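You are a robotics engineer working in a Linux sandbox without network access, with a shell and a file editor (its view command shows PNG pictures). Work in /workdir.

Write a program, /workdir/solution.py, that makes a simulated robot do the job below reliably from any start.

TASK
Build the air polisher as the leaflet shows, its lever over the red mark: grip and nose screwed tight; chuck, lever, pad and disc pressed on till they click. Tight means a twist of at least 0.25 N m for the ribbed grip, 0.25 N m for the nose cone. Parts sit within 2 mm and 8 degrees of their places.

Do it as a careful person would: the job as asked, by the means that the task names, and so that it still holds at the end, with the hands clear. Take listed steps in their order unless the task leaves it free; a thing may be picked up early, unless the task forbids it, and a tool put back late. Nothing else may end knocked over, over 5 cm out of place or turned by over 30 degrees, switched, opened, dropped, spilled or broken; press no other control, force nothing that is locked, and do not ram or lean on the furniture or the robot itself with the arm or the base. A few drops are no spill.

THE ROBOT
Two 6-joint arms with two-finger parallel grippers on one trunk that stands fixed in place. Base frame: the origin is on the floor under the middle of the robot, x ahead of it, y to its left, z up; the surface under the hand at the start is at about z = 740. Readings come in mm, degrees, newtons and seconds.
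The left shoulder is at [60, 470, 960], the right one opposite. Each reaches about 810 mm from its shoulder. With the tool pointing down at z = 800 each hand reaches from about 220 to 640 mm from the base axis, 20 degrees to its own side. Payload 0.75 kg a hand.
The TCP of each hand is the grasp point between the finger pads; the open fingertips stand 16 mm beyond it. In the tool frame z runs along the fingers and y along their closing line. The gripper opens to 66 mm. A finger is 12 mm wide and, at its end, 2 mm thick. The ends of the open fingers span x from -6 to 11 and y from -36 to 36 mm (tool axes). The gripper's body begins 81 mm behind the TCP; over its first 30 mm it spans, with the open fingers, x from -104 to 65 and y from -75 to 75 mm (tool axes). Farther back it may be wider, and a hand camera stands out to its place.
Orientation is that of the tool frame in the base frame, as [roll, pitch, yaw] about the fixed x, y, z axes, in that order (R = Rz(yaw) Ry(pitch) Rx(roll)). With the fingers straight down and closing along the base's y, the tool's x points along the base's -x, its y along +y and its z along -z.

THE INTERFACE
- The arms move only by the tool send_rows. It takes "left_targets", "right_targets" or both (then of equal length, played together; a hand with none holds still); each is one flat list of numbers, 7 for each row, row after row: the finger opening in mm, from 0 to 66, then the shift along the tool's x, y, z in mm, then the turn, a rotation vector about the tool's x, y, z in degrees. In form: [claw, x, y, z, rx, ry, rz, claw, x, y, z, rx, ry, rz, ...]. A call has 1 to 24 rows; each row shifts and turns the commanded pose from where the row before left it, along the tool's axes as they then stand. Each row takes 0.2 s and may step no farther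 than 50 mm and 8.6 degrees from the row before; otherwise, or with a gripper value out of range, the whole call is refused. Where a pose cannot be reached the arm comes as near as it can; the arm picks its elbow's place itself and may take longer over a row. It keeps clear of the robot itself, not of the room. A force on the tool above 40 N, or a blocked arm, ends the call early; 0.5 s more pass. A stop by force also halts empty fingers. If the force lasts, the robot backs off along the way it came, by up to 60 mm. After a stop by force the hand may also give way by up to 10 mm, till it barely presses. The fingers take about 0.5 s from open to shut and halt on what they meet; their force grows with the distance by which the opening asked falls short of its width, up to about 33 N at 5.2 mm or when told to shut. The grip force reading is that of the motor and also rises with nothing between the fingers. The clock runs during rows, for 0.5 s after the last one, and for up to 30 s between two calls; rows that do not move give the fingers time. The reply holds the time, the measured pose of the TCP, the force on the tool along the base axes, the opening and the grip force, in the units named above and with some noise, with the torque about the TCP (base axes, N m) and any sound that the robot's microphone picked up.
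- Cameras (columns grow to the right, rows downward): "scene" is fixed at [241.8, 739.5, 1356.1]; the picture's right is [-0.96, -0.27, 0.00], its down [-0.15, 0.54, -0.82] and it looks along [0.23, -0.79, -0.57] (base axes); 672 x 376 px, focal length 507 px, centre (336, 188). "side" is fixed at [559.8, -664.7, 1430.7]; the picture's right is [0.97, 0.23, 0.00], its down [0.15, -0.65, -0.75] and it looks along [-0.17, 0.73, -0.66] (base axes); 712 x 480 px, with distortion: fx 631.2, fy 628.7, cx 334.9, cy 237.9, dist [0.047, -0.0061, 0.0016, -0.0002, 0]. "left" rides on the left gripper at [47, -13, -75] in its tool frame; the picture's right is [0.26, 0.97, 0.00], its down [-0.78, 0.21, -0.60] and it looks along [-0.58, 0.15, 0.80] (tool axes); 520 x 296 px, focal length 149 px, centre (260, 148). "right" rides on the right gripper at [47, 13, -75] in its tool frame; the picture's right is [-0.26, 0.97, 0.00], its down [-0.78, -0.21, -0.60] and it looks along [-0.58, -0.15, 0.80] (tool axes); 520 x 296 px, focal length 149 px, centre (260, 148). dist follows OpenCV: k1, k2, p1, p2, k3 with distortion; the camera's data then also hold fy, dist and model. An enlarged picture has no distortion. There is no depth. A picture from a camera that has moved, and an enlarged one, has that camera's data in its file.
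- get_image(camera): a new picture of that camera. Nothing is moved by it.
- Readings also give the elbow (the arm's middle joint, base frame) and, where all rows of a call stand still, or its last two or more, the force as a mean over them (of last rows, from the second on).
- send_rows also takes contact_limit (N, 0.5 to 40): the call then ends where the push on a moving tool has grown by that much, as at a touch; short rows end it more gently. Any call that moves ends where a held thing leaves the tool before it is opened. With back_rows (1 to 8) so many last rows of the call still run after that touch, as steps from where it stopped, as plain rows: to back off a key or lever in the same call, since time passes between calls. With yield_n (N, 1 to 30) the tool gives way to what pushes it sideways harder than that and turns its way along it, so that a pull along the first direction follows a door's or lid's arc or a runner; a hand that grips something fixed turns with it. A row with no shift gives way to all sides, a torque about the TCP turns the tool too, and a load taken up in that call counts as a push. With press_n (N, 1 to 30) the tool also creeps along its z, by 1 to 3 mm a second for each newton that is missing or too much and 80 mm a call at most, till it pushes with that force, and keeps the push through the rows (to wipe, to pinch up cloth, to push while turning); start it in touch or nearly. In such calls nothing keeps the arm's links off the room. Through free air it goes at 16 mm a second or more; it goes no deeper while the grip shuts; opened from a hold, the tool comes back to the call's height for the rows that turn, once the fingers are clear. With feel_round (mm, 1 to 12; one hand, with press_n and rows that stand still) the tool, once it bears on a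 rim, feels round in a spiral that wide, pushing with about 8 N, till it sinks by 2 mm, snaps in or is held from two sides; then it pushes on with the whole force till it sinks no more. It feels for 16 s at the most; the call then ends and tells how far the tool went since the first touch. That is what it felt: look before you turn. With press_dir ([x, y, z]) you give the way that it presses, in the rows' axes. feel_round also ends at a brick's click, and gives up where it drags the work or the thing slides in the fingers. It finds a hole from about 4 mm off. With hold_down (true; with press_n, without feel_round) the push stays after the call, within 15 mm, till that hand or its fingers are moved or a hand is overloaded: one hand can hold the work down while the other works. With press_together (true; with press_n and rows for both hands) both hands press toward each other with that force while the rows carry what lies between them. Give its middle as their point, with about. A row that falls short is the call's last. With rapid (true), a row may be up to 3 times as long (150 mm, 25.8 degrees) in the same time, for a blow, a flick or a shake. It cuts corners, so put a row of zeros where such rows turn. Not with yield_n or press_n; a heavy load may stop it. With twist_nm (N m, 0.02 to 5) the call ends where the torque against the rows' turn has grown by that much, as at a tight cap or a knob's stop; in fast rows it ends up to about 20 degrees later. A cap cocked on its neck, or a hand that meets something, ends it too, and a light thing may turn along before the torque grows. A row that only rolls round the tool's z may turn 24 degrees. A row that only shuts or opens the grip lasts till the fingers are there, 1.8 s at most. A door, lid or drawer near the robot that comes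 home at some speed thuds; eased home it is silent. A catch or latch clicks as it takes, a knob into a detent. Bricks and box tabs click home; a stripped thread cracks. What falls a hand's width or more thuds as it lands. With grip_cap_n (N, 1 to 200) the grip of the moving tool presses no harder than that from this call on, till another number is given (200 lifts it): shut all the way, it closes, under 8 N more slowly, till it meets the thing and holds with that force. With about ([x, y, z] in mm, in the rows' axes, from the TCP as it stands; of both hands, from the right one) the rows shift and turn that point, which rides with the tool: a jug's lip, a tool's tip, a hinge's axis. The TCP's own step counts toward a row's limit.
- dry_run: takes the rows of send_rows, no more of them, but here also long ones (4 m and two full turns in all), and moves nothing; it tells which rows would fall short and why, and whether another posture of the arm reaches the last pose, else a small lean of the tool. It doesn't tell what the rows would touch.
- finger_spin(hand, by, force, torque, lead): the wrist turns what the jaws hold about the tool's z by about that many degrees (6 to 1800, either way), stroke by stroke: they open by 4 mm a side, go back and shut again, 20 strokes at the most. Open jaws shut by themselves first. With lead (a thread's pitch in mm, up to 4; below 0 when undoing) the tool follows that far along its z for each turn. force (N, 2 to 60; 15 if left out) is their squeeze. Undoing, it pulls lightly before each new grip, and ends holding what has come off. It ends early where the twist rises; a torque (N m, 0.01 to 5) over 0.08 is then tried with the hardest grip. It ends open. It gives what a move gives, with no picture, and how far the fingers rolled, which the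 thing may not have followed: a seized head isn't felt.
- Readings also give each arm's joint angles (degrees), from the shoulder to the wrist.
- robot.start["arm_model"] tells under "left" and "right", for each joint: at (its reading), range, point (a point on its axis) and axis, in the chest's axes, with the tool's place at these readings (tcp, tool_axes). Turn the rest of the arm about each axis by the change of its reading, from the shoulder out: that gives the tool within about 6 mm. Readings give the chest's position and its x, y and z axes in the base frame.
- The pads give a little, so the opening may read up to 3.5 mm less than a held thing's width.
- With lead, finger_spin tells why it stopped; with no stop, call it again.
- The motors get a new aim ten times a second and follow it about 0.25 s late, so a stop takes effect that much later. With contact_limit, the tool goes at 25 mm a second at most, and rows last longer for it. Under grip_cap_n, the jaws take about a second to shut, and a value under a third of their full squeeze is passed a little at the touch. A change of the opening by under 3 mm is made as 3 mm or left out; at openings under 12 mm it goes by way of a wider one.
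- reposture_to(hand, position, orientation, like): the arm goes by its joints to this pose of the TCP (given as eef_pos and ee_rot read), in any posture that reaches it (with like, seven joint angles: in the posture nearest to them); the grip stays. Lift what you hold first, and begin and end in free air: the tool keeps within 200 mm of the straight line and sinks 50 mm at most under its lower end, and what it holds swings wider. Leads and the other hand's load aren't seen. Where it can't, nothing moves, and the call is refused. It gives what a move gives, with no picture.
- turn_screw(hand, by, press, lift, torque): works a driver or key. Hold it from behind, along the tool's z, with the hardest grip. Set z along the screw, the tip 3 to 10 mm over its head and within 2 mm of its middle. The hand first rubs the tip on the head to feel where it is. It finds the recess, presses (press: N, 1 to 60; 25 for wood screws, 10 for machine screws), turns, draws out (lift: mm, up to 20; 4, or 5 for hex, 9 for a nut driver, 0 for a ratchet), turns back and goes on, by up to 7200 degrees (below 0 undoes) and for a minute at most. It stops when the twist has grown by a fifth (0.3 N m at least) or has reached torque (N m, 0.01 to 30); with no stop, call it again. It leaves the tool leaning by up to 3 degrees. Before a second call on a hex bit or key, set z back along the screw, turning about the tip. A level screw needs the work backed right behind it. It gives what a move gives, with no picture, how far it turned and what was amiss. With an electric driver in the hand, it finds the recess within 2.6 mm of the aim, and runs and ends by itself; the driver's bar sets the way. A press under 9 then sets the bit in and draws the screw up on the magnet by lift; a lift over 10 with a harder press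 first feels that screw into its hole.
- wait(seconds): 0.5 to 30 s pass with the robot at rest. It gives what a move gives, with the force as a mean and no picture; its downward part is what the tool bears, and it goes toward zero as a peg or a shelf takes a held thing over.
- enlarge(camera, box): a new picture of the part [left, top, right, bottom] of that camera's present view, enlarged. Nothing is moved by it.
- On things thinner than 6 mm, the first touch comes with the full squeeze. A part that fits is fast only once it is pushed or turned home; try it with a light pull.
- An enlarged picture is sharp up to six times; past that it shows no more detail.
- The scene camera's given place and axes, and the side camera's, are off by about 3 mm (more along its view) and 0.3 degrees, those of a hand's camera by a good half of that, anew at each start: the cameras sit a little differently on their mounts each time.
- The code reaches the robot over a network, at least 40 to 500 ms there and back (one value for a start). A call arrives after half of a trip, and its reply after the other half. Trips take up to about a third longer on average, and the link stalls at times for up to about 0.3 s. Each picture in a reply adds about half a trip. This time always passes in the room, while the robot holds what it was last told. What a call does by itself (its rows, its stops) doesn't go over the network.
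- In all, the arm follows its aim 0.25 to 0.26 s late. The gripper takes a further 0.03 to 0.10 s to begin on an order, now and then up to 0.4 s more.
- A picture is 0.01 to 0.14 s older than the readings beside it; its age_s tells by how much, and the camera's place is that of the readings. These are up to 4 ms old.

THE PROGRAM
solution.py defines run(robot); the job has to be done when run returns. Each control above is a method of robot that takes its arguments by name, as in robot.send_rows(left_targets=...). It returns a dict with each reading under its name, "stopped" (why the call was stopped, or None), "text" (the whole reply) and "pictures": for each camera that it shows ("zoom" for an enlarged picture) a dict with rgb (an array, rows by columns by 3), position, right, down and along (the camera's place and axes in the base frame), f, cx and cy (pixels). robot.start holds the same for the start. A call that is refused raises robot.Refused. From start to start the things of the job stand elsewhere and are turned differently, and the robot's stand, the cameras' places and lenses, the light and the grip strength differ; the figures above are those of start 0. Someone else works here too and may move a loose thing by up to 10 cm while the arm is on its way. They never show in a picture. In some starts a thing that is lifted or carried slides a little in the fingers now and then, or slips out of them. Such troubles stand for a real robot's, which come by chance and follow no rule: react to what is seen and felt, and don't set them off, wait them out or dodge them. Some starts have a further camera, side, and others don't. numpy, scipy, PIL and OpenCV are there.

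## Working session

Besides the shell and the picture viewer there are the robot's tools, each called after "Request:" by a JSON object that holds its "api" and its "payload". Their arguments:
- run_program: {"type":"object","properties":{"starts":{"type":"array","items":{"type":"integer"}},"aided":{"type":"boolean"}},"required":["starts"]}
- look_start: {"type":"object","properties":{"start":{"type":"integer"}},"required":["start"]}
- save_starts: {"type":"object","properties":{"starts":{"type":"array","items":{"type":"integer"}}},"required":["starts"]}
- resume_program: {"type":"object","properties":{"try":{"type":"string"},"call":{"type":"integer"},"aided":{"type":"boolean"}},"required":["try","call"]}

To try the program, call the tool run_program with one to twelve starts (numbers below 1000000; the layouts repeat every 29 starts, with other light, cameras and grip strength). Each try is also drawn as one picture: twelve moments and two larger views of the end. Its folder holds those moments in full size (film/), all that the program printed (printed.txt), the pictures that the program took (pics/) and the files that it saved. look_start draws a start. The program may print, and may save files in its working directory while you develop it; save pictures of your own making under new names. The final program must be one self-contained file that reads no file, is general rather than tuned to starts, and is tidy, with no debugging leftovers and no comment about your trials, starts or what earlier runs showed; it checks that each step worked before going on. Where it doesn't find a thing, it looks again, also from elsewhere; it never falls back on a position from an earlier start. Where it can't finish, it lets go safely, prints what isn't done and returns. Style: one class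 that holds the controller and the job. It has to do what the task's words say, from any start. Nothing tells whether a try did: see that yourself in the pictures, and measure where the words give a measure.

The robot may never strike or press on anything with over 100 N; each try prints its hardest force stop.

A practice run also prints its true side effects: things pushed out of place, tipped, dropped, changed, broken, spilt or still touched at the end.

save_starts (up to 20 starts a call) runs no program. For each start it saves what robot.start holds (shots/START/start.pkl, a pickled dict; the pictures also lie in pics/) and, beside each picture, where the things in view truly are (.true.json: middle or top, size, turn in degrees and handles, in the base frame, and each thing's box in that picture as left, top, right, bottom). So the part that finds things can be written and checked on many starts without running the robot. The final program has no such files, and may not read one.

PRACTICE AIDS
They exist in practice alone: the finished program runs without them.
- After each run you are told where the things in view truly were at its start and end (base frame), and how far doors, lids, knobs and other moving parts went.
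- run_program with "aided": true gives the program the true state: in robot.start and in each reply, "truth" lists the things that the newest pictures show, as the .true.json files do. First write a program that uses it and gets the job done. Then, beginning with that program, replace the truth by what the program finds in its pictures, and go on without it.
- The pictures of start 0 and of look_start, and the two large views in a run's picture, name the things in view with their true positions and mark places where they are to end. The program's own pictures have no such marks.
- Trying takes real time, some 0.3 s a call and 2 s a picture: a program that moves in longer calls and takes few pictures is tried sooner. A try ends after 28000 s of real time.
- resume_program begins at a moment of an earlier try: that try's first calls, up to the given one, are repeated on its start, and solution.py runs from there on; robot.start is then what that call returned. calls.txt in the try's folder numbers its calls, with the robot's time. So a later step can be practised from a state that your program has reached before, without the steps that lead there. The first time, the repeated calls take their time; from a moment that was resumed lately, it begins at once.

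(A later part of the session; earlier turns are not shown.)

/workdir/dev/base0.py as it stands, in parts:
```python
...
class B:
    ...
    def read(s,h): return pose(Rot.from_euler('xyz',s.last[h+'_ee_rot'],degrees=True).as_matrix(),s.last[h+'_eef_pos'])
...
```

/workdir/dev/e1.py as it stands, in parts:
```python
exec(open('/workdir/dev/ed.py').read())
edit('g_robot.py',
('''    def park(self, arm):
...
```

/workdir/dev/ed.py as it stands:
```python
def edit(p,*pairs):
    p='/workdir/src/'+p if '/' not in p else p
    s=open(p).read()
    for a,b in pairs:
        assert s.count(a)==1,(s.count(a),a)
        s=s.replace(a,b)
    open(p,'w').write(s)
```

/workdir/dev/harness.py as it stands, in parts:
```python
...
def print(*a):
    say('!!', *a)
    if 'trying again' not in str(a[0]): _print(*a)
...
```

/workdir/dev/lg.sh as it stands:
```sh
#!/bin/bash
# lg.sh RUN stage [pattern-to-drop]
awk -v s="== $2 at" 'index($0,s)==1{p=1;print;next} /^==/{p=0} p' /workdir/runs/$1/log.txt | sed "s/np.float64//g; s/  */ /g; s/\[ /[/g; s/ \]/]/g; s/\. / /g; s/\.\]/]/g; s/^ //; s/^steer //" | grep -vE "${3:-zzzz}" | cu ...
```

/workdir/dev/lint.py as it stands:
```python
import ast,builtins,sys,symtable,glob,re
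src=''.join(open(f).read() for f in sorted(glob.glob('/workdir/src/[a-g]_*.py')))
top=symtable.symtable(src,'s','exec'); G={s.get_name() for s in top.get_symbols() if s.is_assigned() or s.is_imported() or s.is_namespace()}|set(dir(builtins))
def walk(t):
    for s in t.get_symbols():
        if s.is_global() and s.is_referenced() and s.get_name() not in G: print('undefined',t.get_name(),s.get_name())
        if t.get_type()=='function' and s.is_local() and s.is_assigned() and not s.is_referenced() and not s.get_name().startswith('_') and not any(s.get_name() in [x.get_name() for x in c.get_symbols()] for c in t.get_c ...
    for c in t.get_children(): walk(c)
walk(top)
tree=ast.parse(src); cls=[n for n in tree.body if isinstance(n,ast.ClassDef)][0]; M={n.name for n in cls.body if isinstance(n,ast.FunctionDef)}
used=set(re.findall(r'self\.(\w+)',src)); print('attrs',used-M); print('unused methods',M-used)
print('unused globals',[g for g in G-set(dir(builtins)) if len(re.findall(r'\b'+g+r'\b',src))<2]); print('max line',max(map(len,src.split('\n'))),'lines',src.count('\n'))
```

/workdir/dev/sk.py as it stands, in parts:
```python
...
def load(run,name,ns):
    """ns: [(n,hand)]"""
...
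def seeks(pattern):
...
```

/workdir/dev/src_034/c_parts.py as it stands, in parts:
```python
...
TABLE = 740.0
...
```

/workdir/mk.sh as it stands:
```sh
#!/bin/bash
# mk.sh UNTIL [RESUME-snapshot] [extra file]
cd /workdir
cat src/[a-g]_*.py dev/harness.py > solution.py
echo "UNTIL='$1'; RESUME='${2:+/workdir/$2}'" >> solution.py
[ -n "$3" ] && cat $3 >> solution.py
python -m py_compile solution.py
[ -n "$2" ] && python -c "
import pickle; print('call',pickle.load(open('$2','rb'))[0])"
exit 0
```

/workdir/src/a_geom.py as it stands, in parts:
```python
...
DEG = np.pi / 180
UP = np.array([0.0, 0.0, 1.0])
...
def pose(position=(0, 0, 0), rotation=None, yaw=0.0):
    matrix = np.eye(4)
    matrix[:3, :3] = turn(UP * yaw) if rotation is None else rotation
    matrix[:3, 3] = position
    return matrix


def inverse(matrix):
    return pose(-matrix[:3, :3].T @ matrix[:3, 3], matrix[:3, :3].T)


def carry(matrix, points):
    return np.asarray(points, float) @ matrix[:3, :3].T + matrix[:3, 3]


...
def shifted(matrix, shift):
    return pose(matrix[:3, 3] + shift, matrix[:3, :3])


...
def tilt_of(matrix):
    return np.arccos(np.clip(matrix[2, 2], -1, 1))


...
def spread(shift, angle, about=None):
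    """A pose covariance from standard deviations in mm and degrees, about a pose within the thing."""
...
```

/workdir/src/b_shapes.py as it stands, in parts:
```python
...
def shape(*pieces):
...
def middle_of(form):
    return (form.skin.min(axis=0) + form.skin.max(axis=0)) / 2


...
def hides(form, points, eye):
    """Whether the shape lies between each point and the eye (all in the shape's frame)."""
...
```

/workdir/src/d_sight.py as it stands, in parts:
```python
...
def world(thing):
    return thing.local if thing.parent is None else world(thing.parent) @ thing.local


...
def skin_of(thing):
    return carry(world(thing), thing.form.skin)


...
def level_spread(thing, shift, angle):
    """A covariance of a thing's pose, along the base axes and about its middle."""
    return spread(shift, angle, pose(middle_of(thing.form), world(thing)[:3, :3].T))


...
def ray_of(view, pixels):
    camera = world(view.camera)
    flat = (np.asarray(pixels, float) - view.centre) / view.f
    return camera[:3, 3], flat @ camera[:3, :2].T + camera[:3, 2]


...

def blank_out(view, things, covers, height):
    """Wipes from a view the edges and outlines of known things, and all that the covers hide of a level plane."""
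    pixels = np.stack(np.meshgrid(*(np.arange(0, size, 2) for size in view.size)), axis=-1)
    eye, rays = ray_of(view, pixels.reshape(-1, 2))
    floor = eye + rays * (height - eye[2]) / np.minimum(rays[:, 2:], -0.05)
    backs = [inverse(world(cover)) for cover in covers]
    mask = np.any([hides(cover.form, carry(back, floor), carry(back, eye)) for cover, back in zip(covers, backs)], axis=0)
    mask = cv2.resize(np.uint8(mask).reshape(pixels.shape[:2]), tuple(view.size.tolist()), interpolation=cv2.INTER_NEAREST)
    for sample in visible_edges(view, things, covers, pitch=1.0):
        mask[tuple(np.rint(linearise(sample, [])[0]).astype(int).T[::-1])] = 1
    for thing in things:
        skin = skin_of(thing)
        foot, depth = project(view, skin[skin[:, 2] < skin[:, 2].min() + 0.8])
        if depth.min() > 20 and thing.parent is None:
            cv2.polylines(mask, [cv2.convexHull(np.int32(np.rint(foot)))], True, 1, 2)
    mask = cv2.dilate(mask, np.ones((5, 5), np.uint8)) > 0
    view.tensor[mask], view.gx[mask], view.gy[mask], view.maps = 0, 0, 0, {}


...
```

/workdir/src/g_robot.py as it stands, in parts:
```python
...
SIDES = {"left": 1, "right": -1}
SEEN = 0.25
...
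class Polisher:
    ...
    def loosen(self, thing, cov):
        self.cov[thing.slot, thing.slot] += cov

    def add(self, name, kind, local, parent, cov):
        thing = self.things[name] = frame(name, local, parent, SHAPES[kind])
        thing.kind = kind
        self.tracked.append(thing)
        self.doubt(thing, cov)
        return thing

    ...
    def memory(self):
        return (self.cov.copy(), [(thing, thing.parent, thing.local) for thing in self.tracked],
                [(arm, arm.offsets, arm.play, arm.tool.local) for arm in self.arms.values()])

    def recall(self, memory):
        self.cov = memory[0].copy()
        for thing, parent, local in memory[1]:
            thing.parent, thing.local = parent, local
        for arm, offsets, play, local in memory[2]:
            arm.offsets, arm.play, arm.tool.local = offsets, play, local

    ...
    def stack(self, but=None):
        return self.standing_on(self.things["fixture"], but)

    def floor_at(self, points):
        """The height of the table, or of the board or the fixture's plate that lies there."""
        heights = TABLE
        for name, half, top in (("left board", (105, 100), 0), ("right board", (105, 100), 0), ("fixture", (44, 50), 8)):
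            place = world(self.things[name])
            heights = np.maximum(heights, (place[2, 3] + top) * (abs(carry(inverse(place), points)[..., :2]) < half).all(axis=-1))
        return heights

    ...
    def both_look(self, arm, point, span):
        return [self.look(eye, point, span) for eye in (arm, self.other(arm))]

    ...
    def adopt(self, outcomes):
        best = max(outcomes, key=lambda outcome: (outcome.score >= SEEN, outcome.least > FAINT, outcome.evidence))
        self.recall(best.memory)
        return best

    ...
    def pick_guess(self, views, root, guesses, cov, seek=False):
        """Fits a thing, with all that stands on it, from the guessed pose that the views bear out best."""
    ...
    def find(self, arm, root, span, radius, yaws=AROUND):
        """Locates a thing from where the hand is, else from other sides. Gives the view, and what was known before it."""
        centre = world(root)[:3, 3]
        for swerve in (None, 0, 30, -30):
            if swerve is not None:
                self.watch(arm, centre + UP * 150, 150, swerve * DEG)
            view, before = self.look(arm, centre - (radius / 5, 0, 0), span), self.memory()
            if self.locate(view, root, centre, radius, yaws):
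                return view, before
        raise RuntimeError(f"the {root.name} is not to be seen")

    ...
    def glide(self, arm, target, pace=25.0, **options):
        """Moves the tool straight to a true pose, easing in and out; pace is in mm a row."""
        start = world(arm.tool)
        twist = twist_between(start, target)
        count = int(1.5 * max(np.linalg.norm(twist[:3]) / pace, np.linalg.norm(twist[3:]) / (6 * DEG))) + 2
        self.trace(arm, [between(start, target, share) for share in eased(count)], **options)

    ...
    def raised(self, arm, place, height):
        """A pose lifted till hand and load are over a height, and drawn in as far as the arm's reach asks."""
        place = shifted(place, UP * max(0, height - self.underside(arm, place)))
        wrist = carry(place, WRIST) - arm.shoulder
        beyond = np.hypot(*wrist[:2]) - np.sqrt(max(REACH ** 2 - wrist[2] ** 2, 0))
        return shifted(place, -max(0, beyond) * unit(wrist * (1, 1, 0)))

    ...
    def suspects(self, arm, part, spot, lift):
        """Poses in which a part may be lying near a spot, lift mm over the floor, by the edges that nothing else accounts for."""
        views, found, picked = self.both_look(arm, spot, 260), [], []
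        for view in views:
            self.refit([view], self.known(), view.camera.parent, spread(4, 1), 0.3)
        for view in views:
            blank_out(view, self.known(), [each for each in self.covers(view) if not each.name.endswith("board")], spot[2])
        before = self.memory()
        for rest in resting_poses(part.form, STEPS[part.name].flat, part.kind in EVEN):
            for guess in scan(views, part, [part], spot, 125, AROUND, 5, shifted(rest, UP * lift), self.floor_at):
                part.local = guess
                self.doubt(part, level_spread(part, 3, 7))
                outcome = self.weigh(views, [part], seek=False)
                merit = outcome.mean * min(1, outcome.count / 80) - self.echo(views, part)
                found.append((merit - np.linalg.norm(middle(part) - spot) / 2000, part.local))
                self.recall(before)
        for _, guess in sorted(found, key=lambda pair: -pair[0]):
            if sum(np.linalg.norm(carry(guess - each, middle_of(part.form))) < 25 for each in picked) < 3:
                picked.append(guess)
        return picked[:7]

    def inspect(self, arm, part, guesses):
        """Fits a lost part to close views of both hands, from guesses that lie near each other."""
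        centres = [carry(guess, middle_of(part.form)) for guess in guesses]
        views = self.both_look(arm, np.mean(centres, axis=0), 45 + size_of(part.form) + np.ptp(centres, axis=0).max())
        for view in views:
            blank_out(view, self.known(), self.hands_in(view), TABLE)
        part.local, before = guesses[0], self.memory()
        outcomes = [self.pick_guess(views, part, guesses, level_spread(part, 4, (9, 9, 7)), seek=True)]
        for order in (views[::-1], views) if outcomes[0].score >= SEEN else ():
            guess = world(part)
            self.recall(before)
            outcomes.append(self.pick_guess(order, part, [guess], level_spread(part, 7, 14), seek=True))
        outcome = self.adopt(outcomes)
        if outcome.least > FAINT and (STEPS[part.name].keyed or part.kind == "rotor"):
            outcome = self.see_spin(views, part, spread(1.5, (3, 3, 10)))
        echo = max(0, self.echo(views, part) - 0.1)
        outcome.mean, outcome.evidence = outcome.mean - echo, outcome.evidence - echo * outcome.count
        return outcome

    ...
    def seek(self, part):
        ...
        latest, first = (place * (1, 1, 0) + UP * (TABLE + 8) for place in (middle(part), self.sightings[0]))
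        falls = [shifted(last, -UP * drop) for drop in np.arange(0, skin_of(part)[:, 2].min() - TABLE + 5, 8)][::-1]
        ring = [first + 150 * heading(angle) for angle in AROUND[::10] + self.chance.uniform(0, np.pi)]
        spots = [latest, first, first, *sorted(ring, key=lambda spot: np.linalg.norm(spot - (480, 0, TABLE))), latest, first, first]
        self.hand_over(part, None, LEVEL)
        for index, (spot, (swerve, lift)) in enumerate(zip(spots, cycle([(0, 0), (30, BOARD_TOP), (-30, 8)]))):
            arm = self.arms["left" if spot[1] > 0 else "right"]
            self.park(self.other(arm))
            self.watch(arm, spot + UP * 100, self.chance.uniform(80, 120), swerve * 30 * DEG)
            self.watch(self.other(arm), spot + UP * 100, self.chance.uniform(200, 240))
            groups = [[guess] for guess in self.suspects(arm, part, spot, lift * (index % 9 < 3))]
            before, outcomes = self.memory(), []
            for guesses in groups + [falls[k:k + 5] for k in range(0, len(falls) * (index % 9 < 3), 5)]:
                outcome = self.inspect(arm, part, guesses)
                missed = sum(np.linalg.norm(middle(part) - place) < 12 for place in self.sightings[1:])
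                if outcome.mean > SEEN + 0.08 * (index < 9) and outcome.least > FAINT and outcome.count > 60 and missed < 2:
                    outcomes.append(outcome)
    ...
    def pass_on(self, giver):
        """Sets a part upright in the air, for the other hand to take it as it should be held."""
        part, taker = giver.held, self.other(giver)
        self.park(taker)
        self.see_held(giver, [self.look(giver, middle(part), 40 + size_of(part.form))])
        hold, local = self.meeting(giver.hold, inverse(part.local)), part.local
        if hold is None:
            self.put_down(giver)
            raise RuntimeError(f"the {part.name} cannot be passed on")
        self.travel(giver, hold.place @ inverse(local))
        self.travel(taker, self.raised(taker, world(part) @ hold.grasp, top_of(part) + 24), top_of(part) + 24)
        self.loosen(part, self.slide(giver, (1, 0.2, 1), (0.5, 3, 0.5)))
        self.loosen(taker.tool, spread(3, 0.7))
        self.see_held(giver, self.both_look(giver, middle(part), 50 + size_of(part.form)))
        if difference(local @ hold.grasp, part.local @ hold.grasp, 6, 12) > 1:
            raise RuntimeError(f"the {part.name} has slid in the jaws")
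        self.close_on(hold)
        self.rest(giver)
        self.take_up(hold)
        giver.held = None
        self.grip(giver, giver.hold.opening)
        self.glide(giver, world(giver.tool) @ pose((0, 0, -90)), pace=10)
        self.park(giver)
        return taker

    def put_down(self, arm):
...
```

```bash
cd /workdir; cat > /tmp/e.py <<'E'
exec(open('/workdir/dev/ed.py').read())
edit('d_sight.py',
('''def blank_out(view, things, covers, height):
    """Wipes from a view the edges and outlines of known things, and all that the covers hide of a level plane."""
    pixels = np.stack(np.meshgrid(*(np.arange(0, size, 2) for size in view.size)), axis=-1)
    eye, rays = ray_of(view, pixels.reshape(-1, 2))
    floor = eye + rays * (height - eye[2]) / np.minimum(rays[:, 2:], -0.05)
    backs = [inverse(world(cover)) for cover in covers]
    mask = np.any([hides(cover.form, carry(back, floor), carry(back, eye)) for cover, back in zip(covers, backs)], axis=0)
    mask = cv2.resize(np.uint8(mask).reshape(pixels.shape[:2]), tuple(view.size.tolist()), interpolation=cv2.INTER_NEAREST)
''','''def hidden_by(view, covers, height):
    """Where in a view the covers hide a level plane."""
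    pixels = np.stack(np.meshgrid(*(np.arange(0, size, 2) for size in view.size)), axis=-1)
    eye, rays = ray_of(view, pixels.reshape(-1, 2))
    floor = eye + rays * (height - eye[2]) / np.minimum(rays[:, 2:], -0.05)
    backs = [inverse(world(cover)) for cover in covers]
    mask = np.any([hides(cover.form, carry(back, floor), carry(back, eye)) for cover, back in zip(covers, backs)], axis=0)
    return cv2.resize(np.uint8(mask).reshape(pixels.shape[:2]), tuple(view.size.tolist()), interpolation=cv2.INTER_NEAREST)


def paper_in(view, fingers):
    """Where a view shows a leaflet: in the large patches, paler than wood, that run out of the picture or behind a finger."""
    red, _, blue = cv2.split(cv2.blur(np.float32(view.rgb), (3, 3)) + 1)
    wood = blue <= red * np.clip(1.25 * np.percentile((blue / red)[red >= np.median(red)], 20), 0.7, 0.85)
    pale = np.uint8(~wood & (blue > 1.4 * np.median(np.append(blue[wood], 90))))
    rim, mask = cv2.dilate(hidden_by(view, fingers, TABLE), np.ones((7, 7)), borderValue=1), np.zeros_like(pale)
    for patch in cv2.findContours(cv2.morphologyEx(pale, cv2.MORPH_OPEN, np.ones((7, 7))), cv2.RETR_EXTERNAL, cv2.CHAIN_APPROX_NONE)[0]:
        if cv2.contourArea(patch) > 300 and rim[patch[:, 0, 1], patch[:, 0, 0]].sum() > 15:
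            cv2.fillConvexPoly(mask, cv2.convexHull(patch), 1)
    return cv2.dilate(mask, np.ones((7, 7)))


def blank_out(view, things, covers, height):
    """Wipes from a view the leaflets, the edges and outlines of known things, and all that the covers hide of a level plane."""
    mask = hidden_by(view, covers, height) | paper_in(view, [cover for cover in covers if cover.name == "finger"])
'''))
edit('g_robot.py',
('swerve * 30 * DEG)','swerve * DEG)'),
('''        views, found, picked = self.both_look(arm, spot, 260), [], []
''','''        views, found, picked = self.both_look(arm, spot, 260), [], []
        for hand in SIDES:
            self.loosen(self.things[hand + " board"], spread((2, 2, 0), (0, 0, 1)))
'''),
('''        part.local, before = guesses[0], self.memory()
        outcomes = [self.pick_guess(views, part, guesses, level_spread(part, 4, (9, 9, 7)), seek=True)]
        for order in (views[::-1], views) if outcomes[0].score >= SEEN else ():
            guess = world(part)
            self.recall(before)
            outcomes.append(self.pick_guess(order, part, [guess], level_spread(part, 7, 14), seek=True))
        outcome = self.adopt(outcomes)
''','''        part.local, before, outcomes = guesses[0], self.memory(), []
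        for order, shift, angle in ((1, (4, 4, 1), (2, 2, 7)), (1, 4, (9, 9, 7)), (-1, 7, 14), (1, 7, 14)):
            self.recall(before)
            outcomes.append(self.pick_guess(views[::order], part, guesses, level_spread(part, shift, angle), seek=True))
            sunk = self.floor_at(skin_of(part)).min() - skin_of(part)[:, 2].min()
            outcomes[-1].evidence -= 0.05 * outcomes[-1].count * max(0, sunk - 1.5)
            if len(outcomes) > 1:
                guesses = [world(part)]
                if max(outcome.score for outcome in outcomes) < SEEN:
                    break
        outcome = self.adopt(outcomes)
'''),
('''        self.glide(giver, world(giver.tool) @ pose((0, 0, -90)), pace=10)
''','''        self.glide(giver, world(giver.tool) @ pose((0, 0, -90)), pace=10)
        away = (0, taker.side * 110, 0) + world(giver.tool)[:3, 2] * (40, 40, 0)
        self.glide(taker, self.raised(taker, shifted(world(taker.tool), away), 0))
'''))
E
python /tmp/e.py; cat > /tmp/t.py <<'E'
exec(open('/workdir/dev/sk.py').read())
items=[x for x in seeks(sys.argv[1]) if x[1] in sys.argv[2].split(',')]
done=set()
for run,name,c,ns,res in items:
    if c[2]<800 and len(sys.argv)>3: continue
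    if (run,name) in done and len(sys.argv)>3: continue
    done.add((run,name))
    job,part=load(run,name,ns); t=time.time()
    spot=c*(1,1,0)+UP*748; arm=job.arms['left' if ns[0][1]=='L' else 'right']
    g=job.suspects(arm,part,spot,0)
    print(run,name,ns[0][0],c,'was',res,'|',*[str(carry(x,middle_of(part.form)))+'t%.0f'%(tilt_of(x)/DEG) for x in g[:5]],'%.0fs'%(time.time()-t),flush=True)
E
(python /tmp/t.py '036*' pin 1 > /tmp/o1 2>&1 &  python /tmp/t.py '036*' lever 1 > /tmp/o2 2>&1; wait); cat /tmp/o1 /tmp/o2
```

```text
036_start11 pin 39 [573.  56. 836.] was [667.  15. 779.] | [549. 117. 745.]t90 [547. 114. 745.]t93 [546. 124. 745.]t91 [536.  92. 760.]t62 [525. 131. 771.]t29 10s
036_start12 pin 379 [590.  65. 837.] was None | [530.  81. 740.]t91 [528.  80. 742.]t93 [538.  77. 742.]t89 [515.  64. 759.]t60 [530.  60. 759.]t61 6s
036_start14 pin 142 [573.  76. 834.] was [523.  64. 739.] | [522.  67. 744.]t91 [511.  66. 741.]t91 [511.  69. 744.]t89 [491.  44. 767.]t58 [539.  70. 775.]t0 6s
036_start17 pin 351 [596.  65. 839.] was [700.  20. 778.] | [567. 106. 742.]t89 [567. 107. 742.]t91 [563. 118. 743.]t84 [554.  88. 760.]t62 [550. 117. 771.]t30 5s
036_start4 pin 146 [628. 136. 897.] was None | [601. 118. 761.]t89 [600. 118. 762.]t89 [610. 126. 758.]t90 [574.  94. 775.]t10 [593. 103. 787.]t30 8s
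036_start8 pin 155 [593.  72. 831.] was None | [560. 116. 741.]t89 [562. 113. 741.]t90 [564. 105. 741.]t90 [547. 103. 759.]t61 [553.  90. 760.]t60 5s
036_start11 lever 278 [ 617. -150.  879.] was [690. -83. 743.] | [ 658. -163.  757.]t117 [ 658. -165.  756.]t117 [ 655. -170.  743.]t87 [ 640. -147.  773.]t119 [ 678. -175.  745.]t100 15s
036_start12 lever 161 [583. -77. 836.] was [ 622. -148.  801.] | [ 535. -127.  760.]t109 [ 537. -124.  760.]t98 [ 536. -123.  757.]t85 [ 552. -105.  741.]t83 [ 549. -111.  741.]t85 11s
036_start14 lever 380 [567. -66. 836.] was [533. -91. 755.] | [527. -95. 757.]t91 [ 518. -101.  759.]t80 [533. -91. 761.]t101 [ 499. -113.  773.]t114 [535. -89. 742.]t86 14s
036_start17 lever 144 [ 571. -167.  889.] was [ 679. -129.  784.] | [ 546. -143.  761.]t100 [ 546. -143.  759.]t84 [ 538. -136.  759.]t83 [ 561. -156.  759.]t83 [ 539. -131.  781.]t58 9s
036_start4 lever 422 [ 571. -104.  865.] was [ 541. -119.  760.] | [ 541. -118.  755.]t82 [ 541. -119.  760.]t101 [ 531. -127.  755.]t81 [ 519. -136.  767.]t111 [ 550. -110.  756.]t82 9s
036_start8 lever 300 [600. -79. 840.] was [724. -18. 737.] | [ 584. -127.  758.]t84 [ 580. -139.  761.]t98 [ 579. -140.  762.]t95 [ 588. -117.  758.]t86 [ 570. -148.  774.]t119 9s
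```

```bash
cd /workdir; sed -i "s/^DROPS = .*/DROPS = ['pin', 'lever']; COUNT = 2; SEED = 2; TRIES = 7/" dev/x3.py; ./mk.sh survey "" dev/x3.py; python dev/lint.py
```

```text
unused lathe z
unused shape k
unused hidden_by floor
unused ceiling held
unused meeting giver
unused meeting shut
unused meeting cost
unused meeting gap
unused meeting turned
unused is_sunk reds
unused swing start
unused wind centre
unused see_rotor centre
unused see_rotor yaw
attrs {'reply', 'things', 'sightings', 'robot', 'arms', 'clicked', 'cov', 'tracked', 'chance', 'tried'}
unused methods {'build', '__init__'}
unused globals []
max line 146 lines 2147
```

Request:
{"api": "run_program", "payload": {"starts": [4,8,11,12,14,17]}}

```text
start 4: the program ran to its end; ended at 1323 s after 805 calls; force stops 0; side effects: none; picture: runs/037_start4/film.png
truly, at the start (base frame, mm): tail head middle [446.0, -184.0, 771.0], turned -60.0 degrees; exhaust ring middle [512.0, -308.0, 760.0], turned -60.0 degrees; locating pin middle [617.0, 144.0, 779.0], turned -77.0 degrees; ball bearing middle [454.0, 167.0, 762.0], turned -77.0 degrees; end plate middle [439.0, 240.0, 760.0], turned -77.0 degrees; ball bearing middle [506.0, 179.0, 762.0], turned -77.0 degrees; end plate middle [511.0, 256.0, 760.0], turned -77.0 degrees; motor cylinder middle [586.0, 273.0, 776.0], turned -77.0 degrees; rotor middle [600.0, 200.0, 796.0], turned -77.0 degrees; vane middle [466.0, 110.0, 765.0], turned -77.0 degrees; vane middle [502.0, 118.0, 765.0], turned -77.0 degrees; vane middle [537.0, 126.0, 765.0], turned -77.0 degrees; vane middle [572.0, 134.0, 765.0], turned -77.0 degrees; shaft spacer middle [551.0, 189.0, 764.0], turned -77.0 degrees; ribbed grip middle [642.0, -228.0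, 794.0], turned -60.0 degrees; nose cone middle [538.0, -177.0, 771.0], turned -60.0 degrees
truly, at the end (base frame, mm): tail head middle [446.0, -184.0, 771.0], turned -60.0 degrees; exhaust ring middle [512.0, -308.0, 760.0], turned -60.0 degrees; locating pin middle [676.0, 156.0, 742.0], turned -147.0 degrees; ball bearing middle [454.0, 167.0, 762.0], turned -77.0 degrees; end plate middle [439.0, 240.0, 760.0], turned -77.0 degrees; ball bearing middle [506.0, 179.0, 762.0], turned -77.0 degrees; end plate middle [511.0, 256.0, 760.0], turned -77.0 degrees; motor cylinder middle [586.0, 273.0, 776.0], turned -77.0 degrees; rotor middle [600.0, 200.0, 796.0], turned -77.0 degrees; vane middle [466.0, 110.0, 765.0], turned -77.0 degrees; vane middle [502.0, 118.0, 765.0], turned -77.0 degrees; vane middle [537.0, 126.0, 765.0], turned -77.0 degrees; vane middle [572.0, 134.0, 765.0], turned -77.0 degrees; shaft spacer middle [551.0, 189.0, 764.0], turned -77.0 degrees; ribbed grip middle [642.0, -228.0, 794.0], turned -60.0 degrees; nose cone middle [538.0, -177.0, 771.0], turned -60.0 degrees
lever:okP1 pin:FAIL7
done ['survey'] calls 805 real 1265

start 8: the program ran to its end; ended at 805 s after 511 calls; force stops 0; side effects: none; picture: runs/037_start8/film.png
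truly, at the start (base frame, mm): tail head middle [456.0, -173.0, 771.0], turned -71.0 degrees; exhaust ring middle [496.0, -307.0, 760.0], turned -71.0 degrees; locating pin middle [511.0, 142.0, 779.0], turned -64.0 degrees; ball bearing middle [347.0, 127.0, 762.0], turned -64.0 degrees; end plate middle [316.0, 194.0, 760.0], turned -64.0 degrees; ball bearing middle [396.0, 151.0, 762.0], turned -64.0 degrees; end plate middle [383.0, 227.0, 760.0], turned -64.0 degrees; motor cylinder middle [451.0, 260.0, 776.0], turned -64.0 degrees; rotor middle [482.0, 193.0, 796.0], turned -64.0 degrees; vane middle [373.0, 75.0, 765.0], turned -64.0 degrees; vane middle [405.0, 91.0, 765.0], turned -64.0 degrees; vane middle [437.0, 106.0, 765.0], turned -64.0 degrees; vane middle [470.0, 122.0, 765.0], turned -64.0 degrees; shaft spacer middle [437.0, 171.0, 764.0], turned -64.0 degrees; ribbed grip middle [639.0, -254.0, 794.0], turned -71.0 degrees; nose cone middle [548.0, -184.0, 771.0], turned -71.0 degrees
truly, at the end (base frame, mm): tail head middle [455.0, -173.0, 771.0], turned -71.0 degrees; exhaust ring middle [496.0, -307.0, 760.0], turned -71.0 degrees; locating pin middle [280.0, 33.0, 742.0], turned -178.0 degrees; ball bearing middle [347.0, 127.0, 762.0], turned -64.0 degrees; end plate middle [316.0, 194.0, 760.0], turned -64.0 degrees; ball bearing middle [396.0, 151.0, 762.0], turned -64.0 degrees; end plate middle [383.0, 227.0, 760.0], turned -64.0 degrees; motor cylinder middle [451.0, 260.0, 776.0], turned -64.0 degrees; rotor middle [482.0, 193.0, 796.0], turned -64.0 degrees; vane middle [373.0, 75.0, 765.0], turned -64.0 degrees; vane middle [405.0, 91.0, 765.0], turned -64.0 degrees; vane middle [437.0, 106.0, 765.0], turned -64.0 degrees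; vane middle [470.0, 122.0, 765.0], turned -64.0 degrees; shaft spacer middle [437.0, 171.0, 764.0], turned -64.0 degrees; ribbed grip middle [639.0, -254.0, 794.0], turned -71.0 degrees; nose cone middle [547.0, -184.0, 771.0], turned -71.0 degrees
pin:okP2 lever:FAIL7
done ['survey'] calls 511 real 932

start 11: the program ran to its end; ended at 460 s after 284 calls; force stops 0; side effects: none; picture: runs/037_start11/film.png
truly, at the start (base frame, mm): tail head middle [465.0, -116.0, 771.0], turned -107.0 degrees; exhaust ring middle [419.0, -248.0, 760.0], turned -107.0 degrees; locating pin middle [475.0, 121.0, 779.0], turned -111.0 degrees; ball bearing middle [353.0, 231.0, 762.0], turned -111.0 degrees; end plate middle [382.0, 300.0, 760.0], turned -111.0 degrees; ball bearing middle [403.0, 212.0, 762.0], turned -111.0 degrees; end plate middle [451.0, 273.0, 760.0], turned -111.0 degrees; motor cylinder middle [522.0, 245.0, 776.0], turned -111.0 degrees; rotor middle [493.0, 177.0, 796.0], turned -111.0 degrees; vane middle [332.0, 177.0, 765.0], turned -111.0 degrees; vane middle [365.0, 164.0, 765.0], turned -111.0 degrees; vane middle [399.0, 151.0, 765.0], turned -111.0 degrees; vane middle [432.0, 138.0, 765.0], turned -111.0 degrees; shaft spacer middle [446.0, 195.0, 764.0], turned -111.0 degrees; ribbed grip middle [565.0, -290.0, 794.0], turned -107.0 degrees; nose cone middle [532.0, -179.0, 771.0], turned -107.0 degrees
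truly, at the end (base frame, mm): tail head middle [465.0, -116.0, 771.0], turned -107.0 degrees; exhaust ring middle [418.0, -248.0, 760.0], turned -107.0 degrees; locating pin middle [364.0, 25.0, 742.0], turned -32.0 degrees; ball bearing middle [353.0, 231.0, 762.0], turned -111.0 degrees; end plate middle [382.0, 300.0, 760.0], turned -111.0 degrees; ball bearing middle [403.0, 212.0, 762.0], turned -111.0 degrees; end plate middle [451.0, 273.0, 760.0], turned -111.0 degrees; motor cylinder middle [522.0, 245.0, 776.0], turned -111.0 degrees; rotor middle [492.0, 177.0, 796.0], turned -111.0 degrees; vane middle [332.0, 177.0, 765.0], turned -111.0 degrees; vane middle [365.0, 164.0, 765.0], turned -111.0 degrees; vane middle [399.0, 151.0, 765.0], turned -111.0 degrees; vane middle [432.0, 138.0, 765.0], turned -111.0 degrees; shaft spacer middle [446.0, 195.0, 764.0], turned -111.0 degrees; ribbed grip middle [565.0, -290.0, 794.0], turned -107.0 degrees; nose cone middle [532.0, -179.0, 771.0], turned -108.0 degrees
lever:ok2 pin:okP2
done ['survey'] calls 284 real 507

start 12: the program ran to its end; ended at 568 s after 307 calls; force stops 0; side effects: none; picture: runs/037_start12/film.png
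truly, at the start (base frame, mm): tail head middle [366.0, -123.0, 771.0], turned -97.0 degrees; exhaust ring middle [345.0, -261.0, 760.0], turned -97.0 degrees; locating pin middle [477.0, 133.0, 779.0], turned -94.0 degrees; ball bearing middle [328.0, 203.0, 762.0], turned -94.0 degrees; end plate middle [335.0, 277.0, 760.0], turned -94.0 degrees; ball bearing middle [381.0, 199.0, 762.0], turned -94.0 degrees; end plate middle [409.0, 271.0, 760.0], turned -94.0 degrees; motor cylinder middle [485.0, 265.0, 776.0], turned -94.0 degrees; rotor middle [477.0, 191.0, 796.0], turned -94.0 degrees; vane middle [323.0, 145.0, 765.0], turned -94.0 degrees; vane middle [359.0, 142.0, 765.0], turned -94.0 degrees; vane middle [395.0, 140.0, 765.0], turned -94.0 degrees; vane middle [431.0, 137.0, 765.0], turned -94.0 degrees; shaft spacer middle [427.0, 195.0, 764.0], turned -94.0 degrees; ribbed grip middle [496.0, -276.0, 794.0], turned -97.0 degrees; nose cone middle [444.0, -173.0, 771.0], turned -97.0 degrees
truly, at the end (base frame, mm): tail head middle [366.0, -123.0, 771.0], turned -97.0 degrees; exhaust ring middle [345.0, -261.0, 760.0], turned -97.0 degrees; locating pin middle [296.0, 19.0, 742.0], turned -21.0 degrees; ball bearing middle [328.0, 203.0, 762.0], turned -94.0 degrees; end plate middle [335.0, 277.0, 760.0], turned -94.0 degrees; ball bearing middle [381.0, 199.0, 762.0], turned -94.0 degrees; end plate middle [409.0, 271.0, 760.0], turned -94.0 degrees; motor cylinder middle [485.0, 265.0, 776.0], turned -94.0 degrees; rotor middle [477.0, 191.0, 796.0], turned -94.0 degrees; vane middle [323.0, 145.0, 765.0], turned -94.0 degrees; vane middle [359.0, 142.0, 765.0], turned -94.0 degrees; vane middle [395.0, 140.0, 765.0], turned -94.0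 degrees; vane middle [431.0, 137.0, 765.0], turned -94.0 degrees; shaft spacer middle [427.0, 195.0, 764.0], turned -94.0 degrees; ribbed grip middle [496.0, -276.0, 794.0], turned -97.0 degrees; nose cone middle [444.0, -173.0, 771.0], turned -97.0 degrees
pin:okP1 lever:okP3
done ['survey'] calls 307 real 586

start 14: the program ran to its end; ended at 429 s after 251 calls; force stops 0; side effects: none; picture: runs/037_start14/film.png
truly, at the start (base frame, mm): tail head middle [385.0, -80.0, 771.0], turned -110.0 degrees; exhaust ring middle [332.0, -209.0, 760.0], turned -110.0 degrees; locating pin middle [515.0, 114.0, 779.0], turned -86.0 degrees; ball bearing middle [357.0, 162.0, 762.0], turned -86.0 degrees; end plate middle [354.0, 236.0, 760.0], turned -86.0 degrees; ball bearing middle [411.0, 165.0, 762.0], turned -86.0 degrees; end plate middle [428.0, 241.0, 760.0], turned -86.0 degrees; motor cylinder middle [504.0, 246.0, 776.0], turned -86.0 degrees; rotor middle [507.0, 172.0, 796.0], turned -86.0 degrees; vane middle [361.0, 104.0, 765.0], turned -86.0 degrees; vane middle [397.0, 106.0, 765.0], turned -86.0 degrees; vane middle [433.0, 109.0, 765.0], turned -86.0 degrees; vane middle [469.0, 111.0, 765.0], turned -86.0 degrees; shaft spacer middle [457.0, 168.0, 764.0], turned -86.0 degrees; ribbed grip middle [476.0, -258.0, 794.0], turned -110.0 degrees; nose cone middle [449.0, -146.0, 771.0], turned -110.0 degrees
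truly, at the end (base frame, mm): tail head middle [385.0, -80.0, 771.0], turned -110.0 degrees; exhaust ring middle [332.0, -209.0, 760.0], turned -110.0 degrees; locating pin middle [238.0, 3.0, 742.0], turned 170.0 degrees; ball bearing middle [357.0, 162.0, 762.0], turned -86.0 degrees; end plate middle [354.0, 236.0, 760.0], turned -86.0 degrees; ball bearing middle [411.0, 165.0, 762.0], turned -86.0 degrees; end plate middle [428.0, 241.0, 760.0], turned -86.0 degrees; motor cylinder middle [504.0, 246.0, 776.0], turned -86.0 degrees; rotor middle [507.0, 172.0, 796.0], turned -86.0 degrees; vane middle [361.0, 104.0, 765.0], turned -86.0 degrees; vane middle [397.0, 106.0, 765.0], turned -86.0 degrees; vane middle [433.0, 109.0, 765.0], turned -86.0 degrees; vane middle [469.0, 111.0, 765.0], turned -86.0 degrees; shaft spacer middle [457.0, 168.0, 764.0], turned -86.0 degrees; ribbed grip middle [476.0, -258.0, 794.0], turned -110.0 degrees; nose cone middle [449.0, -146.0, 771.0], turned -110.0 degrees
lever:okP1 pin:okP1
done ['survey'] calls 251 real 491

start 17: the program ran to its end; ended at 1035 s after 632 calls; force stops 0; side effects: none; picture: runs/037_start17/film.png
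truly, at the start (base frame, mm): tail head middle [440.0, -104.0, 771.0], turned -123.0 degrees; exhaust ring middle [359.0, -219.0, 760.0], turned -123.0 degrees; locating pin middle [514.0, 170.0, 779.0], turned -62.0 degrees; ball bearing middle [351.0, 149.0, 762.0], turned -62.0 degrees; end plate middle [318.0, 215.0, 760.0], turned -62.0 degrees; ball bearing middle [399.0, 174.0, 762.0], turned -62.0 degrees; end plate middle [384.0, 250.0, 760.0], turned -62.0 degrees; motor cylinder middle [451.0, 286.0, 776.0], turned -62.0 degrees; rotor middle [484.0, 219.0, 796.0], turned -62.0 degrees; vane middle [378.0, 98.0, 765.0], turned -62.0 degrees; vane middle [410.0, 115.0, 765.0], turned -62.0 degrees; vane middle [442.0, 132.0, 765.0], turned -62.0 degrees; vane middle [474.0, 149.0, 765.0], turned -62.0 degrees; shaft spacer middle [440.0, 196.0, 764.0], turned -62.0 degrees; ribbed grip middle [488.0, -299.0, 794.0], turned -123.0 degrees; nose cone middle [487.0, -184.0, 771.0], turned -123.0 degrees
truly, at the end (base frame, mm): tail head middle [439.0, -105.0, 771.0], turned -124.0 degrees; exhaust ring middle [358.0, -219.0, 760.0], turned -124.0 degrees; locating pin middle [331.0, 23.0, 742.0], turned -29.0 degrees; ball bearing middle [351.0, 149.0, 762.0], turned -62.0 degrees; end plate middle [318.0, 216.0, 760.0], turned -62.0 degrees; ball bearing middle [399.0, 175.0, 762.0], turned -62.0 degrees; end plate middle [384.0, 250.0, 760.0], turned -62.0 degrees; motor cylinder middle [451.0, 286.0, 776.0], turned -62.0 degrees; rotor middle [484.0, 219.0, 796.0], turned -62.0 degrees; vane middle [378.0, 98.0, 765.0], turned -62.0 degrees; vane middle [410.0, 115.0, 765.0], turned -62.0 degrees; vane middle [442.0, 132.0, 765.0], turned -62.0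 degrees; vane middle [474.0, 149.0, 765.0], turned -62.0 degrees; shaft spacer middle [440.0, 196.0, 764.0], turned -62.0 degrees; ribbed grip middle [487.0, -299.0, 794.0], turned -123.0 degrees; nose cone middle [487.0, -184.0, 771.0], turned -124.0 degrees
pin:okP1 lever:FAIL7
done ['survey'] calls 632 real 1146
```

```bash
cd /workdir; F='^settle|^#[0-9]+ [lr] |^fit|^guess|^refit|^travel|^grip'; echo "## 4"; dev/lg.sh 037_start4 "drop pin" "$F" 150 | head -40; for s in 8 17 12 11; do echo "## $s"; dev/lg.sh 037_start$s "drop lever" "$F" 150 | head -40; done; for s in 8 11; do echo "## $s"; dev/lg.sh 037_start$s "drop pin" "$F" 150 | head -40; done
```

```text
## 4
== drop pin at call 130
hold left cost 1.7 lean 35 az -20 world-lean 35 at [0 0 48] spot [2.5 0 7] room 20 1s
SEEK pin [629 139 868]
FOUND [683.9 151 743.1] tilt 88 47s
!! pin: the pin is out of reach; trying again
SEEK pin [684 151 743]
FOUND [683.8 150.2 742.9] tilt 88 39s
!! pin: the pin is out of reach; trying again
SEEK pin [684 150 743]
FOUND [686.2 139.9 751.8] tilt 69 251s
!! pin: the pin is out of reach; trying again
SEEK pin [686 140 752]
FOUND [673.4 147.4 755.4] tilt 88 61s
!! pin: the pin is out of reach; trying again
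SEEK pin [673 147 755]
FOUND [670.1 146.9 758.2] tilt 92 64s
!! pin: the pin is out of reach; trying again
SEEK pin [670 147 758]
FOUND [670.2 174.6 741.8] tilt 88 224s
!! pin: the pin is out of reach; trying again
SEEK pin [670 175 742]
FOUND [682 162.3 739.4] tilt 90 255s
!! pin: the pin is out of reach; trying again
RESULT pin:FAIL7
!! lever:okP1 pin:FAIL7
!! done ['survey'] calls 805 real 1265
## 8
== drop lever at call 146
hold right cost 2.9 lean 25 az 0 world-lean 25 at [-3 0 35] spot [2.5 0 7] room 20 0s
#160 heard: thud
SEEK lever [599 -81 843]
FOUND [521.9 -107.2 747.6] tilt 91 53s
!! lever: the lever is out of reach; trying again
SEEK lever [522 -107 748]
FOUND [521.7 -106.7 748.1] tilt 92 49s
!! lever: the lever is out of reach; trying again
SEEK lever [522 -107 748]
FOUND [507.4 -107.8 753.3] tilt 82 87s
!! lever: the lever is out of reach; trying again
SEEK lever [507 -108 753]
FOUND [511.2 -115.1 746.9] tilt 87 41s
!! lever: the lever is out of reach; trying again
SEEK lever [511 -115 747]
FOUND [497.8 -124.8 747.9] tilt 90 219s
!! lever: the lever is out of reach; trying again
SEEK lever [498 -125 748]
FOUND [517.7 -117.8 752.1] tilt 99 75s
!! lever: the lever is out of reach; trying again
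SEEK lever [518 -118 752]
FOUND [526.9 -119.5 748.8] tilt 81 112s
!! lever: the lever is out of reach; trying again
RESULT lever:FAIL7
!! pin:okP2 lever:FAIL7
!! done ['survey'] calls 511 real 932
## 17
== drop lever at call 121
hold right cost 4.3 lean 25 az 0 world-lean 25 at [-3 0 35] spot [2.5 0 7] room 20 0s
#137 heard: thud
SEEK lever [601 -79 840]
FOUND [523.9 -98.5 745.8] tilt 99 53s
hold right PASS cost 39.0 lean 120 az -15 world-lean 22 at [-7.5 0 61] spot [5.3 0 14] room 9 3s
PASS ON
#182 right hand out of reach, approached as far as the arm can: row 6 (row 6: the arm would meet the robot's body; short by 10.0 mm and 0.0 degrees)
!! lever: the right arm cannot go that way; trying again
PASS ON
SLID [0.39 -0.22 3.54] [0.27 -13.3 -2]
!! lever: the lever cannot be passed on; trying again
SEEK lever [241 -33 750]
FOUND [242.1 -11.6 746.1] tilt 90 44s
hold right PASS cost 6.8 lean 90 az 75 world-lean 8 at [0 0 8] spot [2.4 0 14.4] room 20 2s
#223 right hand out of reach, approached as far as the arm can: row 2 (row 2: the arm would meet the robot's body; short by 6.0 mm and 0.0 degrees)
!! lever: the right arm cannot go that way; trying again
SEEK lever [238 -13 746]
FOUND [238.2 -21.7 756.1] tilt 95 44s
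hold left PASS cost 4.5 lean 90 az 90 world-lean 19 at [0 0 8] spot [2.5 0 7] room 20 6s
#254 left hand out of reach, approached as far as the arm can: row 1 (row 1: the arm would meet the robot's body; short by 5.0 mm and 1.0 degrees)
!! lever: the left arm cannot go that way; trying again
SEEK lever [238 -22 756]
FOUND [204.4 170.2 764.4] tilt 75 261s
hold left PASS cost 4.3 lean 105 az 105 world-lean 31 at [0 0 8] spot [2.5 0 7] room 20 2s
#399 left hand out of reach, approached as far as the arm can: row 12 (row 12: the arm would meet the robot's body; short by 11.0 mm and 5.0 degrees)
!! lever: the left arm cannot go that way; trying again
SEEK lever [204 170 764]
FOUND [202.5 165.1 765.8] tilt 78 112s
hold left PASS cost 4.3 lean 75 az 90 world-lean 18 at [0 0 8] spot [2.5 0 7] room 20 2s
#468 left hand out of reach, approached as far as the arm can: row 15 (row 15: the arm would meet the robot's body; short by 10.0 mm and 5.0 degrees)
!! lever: the left arm cannot go that way; trying again
SEEK lever [203 165 766]
!! lever: a place is out of the right arm's reach; trying again
RESULT lever:FAIL7
!! pin:okP1 lever:FAIL7
!! done ['survey'] calls 632 real 1146
## 12
== drop lever at call 124
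hold right cost 3.7 lean 25 az 0 world-lean 25 at [-3 0 35] spot [2.5 0 7] room 20 0s
SEEK lever [562 -79 836]
FOUND [565.3 -143.6 736.3] tilt 94 53s
!! lever: the lever is out of reach; trying again
SEEK lever [565 -144 736]
FOUND [560.9 -141.3 742.8] tilt 97 46s
hold right PASS cost 32.2 lean 90 az 0 world-lean 7 at [-7.5 0 61] spot [3.3 0 13.9] room 20 3s
PASS ON
!! lever: the lever cannot be passed on; trying again
SEEK lever [392 15 753]
FOUND [394.2 13.7 746.7] tilt 88 50s
hold right PASS cost 2.3 lean 60 az 90 world-lean 30 at [0 0 8] spot [5.7 0 13.1] room 20 6s
PASS ON
PASSED
HELD [0.34 0.31 0.36] [-0.2 -0.49 0.36]
RESULT lever:okP3
SEEK lever [358 7 781]
FOUND [368.4 -31.2 744.3] tilt 100 44s
!! pin:okP1 lever:okP3
!! done ['survey'] calls 307 real 586
## 11
== drop lever at call 12
hold right cost 4.9 lean 30 az 0 world-lean 30 at [-3 0 35] spot [2.5 0 7] room 20 1s
#27 heard: thud
SEEK lever [611 -151 893]
FOUND [592.7 -178.3 762.5] tilt 91 61s
hold right PASS cost 6.0 lean 75 az -75 world-lean 16 at [0 0 8] spot [4.4 0 14] room 20 4s
PASS ON
!! lever: a place is out of the right arm's reach; trying again
SLID [2.57 -0.14 0.65] [-0.44 -2.77 0.57]
HELD [-2.01 0.23 0.74] [0.44 3.01 -0.57]
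RESULT lever:ok2
SEEK lever [277 9 780]
FOUND [287.5 -21.8 744.8] tilt 100 48s
## 8
== drop pin at call 12
hold left cost 2.2 lean 30 az -20 world-lean 30 at [0 0 48] spot [2.5 0 7] room 20 2s
SEEK pin [595 66 837]
FOUND [559 85.4 740.3] tilt 90 45s
!! pin: the pin is out of reach; trying again
SEEK pin [559 85 740]
FOUND [559.4 84.3 740.8] tilt 90 31s
hold left PASS cost 2.1 lean 60 az -0 world-lean 30 at [0 0 18] spot [6.8 0 14.6] room 20 2s
PASS ON
PASSED
SLID [-1.58 0.32 1.17] [0.03 -0.94 -0.06]
HELD [2.47 -0.35 -0.64] [-0.22 0.99 0.55]
RESULT pin:okP2
SEEK pin [281 -1 775]
FOUND [272.1 28.1 744] tilt 91 35s
## 11
== drop pin at call 129
hold left cost 1.3 lean 30 az -10 world-lean 30 at [0 0 48] spot [2.5 0 7] room 20 2s
SEEK pin [576 75 834]
FOUND [559 129.9 744.5] tilt 90 37s
hold left PASS cost 2.1 lean 90 az -0 world-lean 0 at [0 0 18] spot [2.5 0 12.8] room 20 6s
!! pin: the pin is not well in the jaws; trying again
SEEK pin [561 131 744]
FOUND [557.7 130.9 742.1] tilt 90 39s
hold left PASS cost 2.3 lean 90 az 0 world-lean 0 at [0 0 18] spot [2.5 0 13.1] room 20 7s
PASS ON
PASSED
HELD [-0.69 0.17 0.2] [-0.51 -1.79 -0.03]
RESULT pin:okP2
#260 heard: thud
SEEK pin [357 -4 775]
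FOUND [374.5 21.5 740.8] tilt 90 36s
!! lever:ok2 pin:okP2
!! done ['survey'] calls 284 real 507
```

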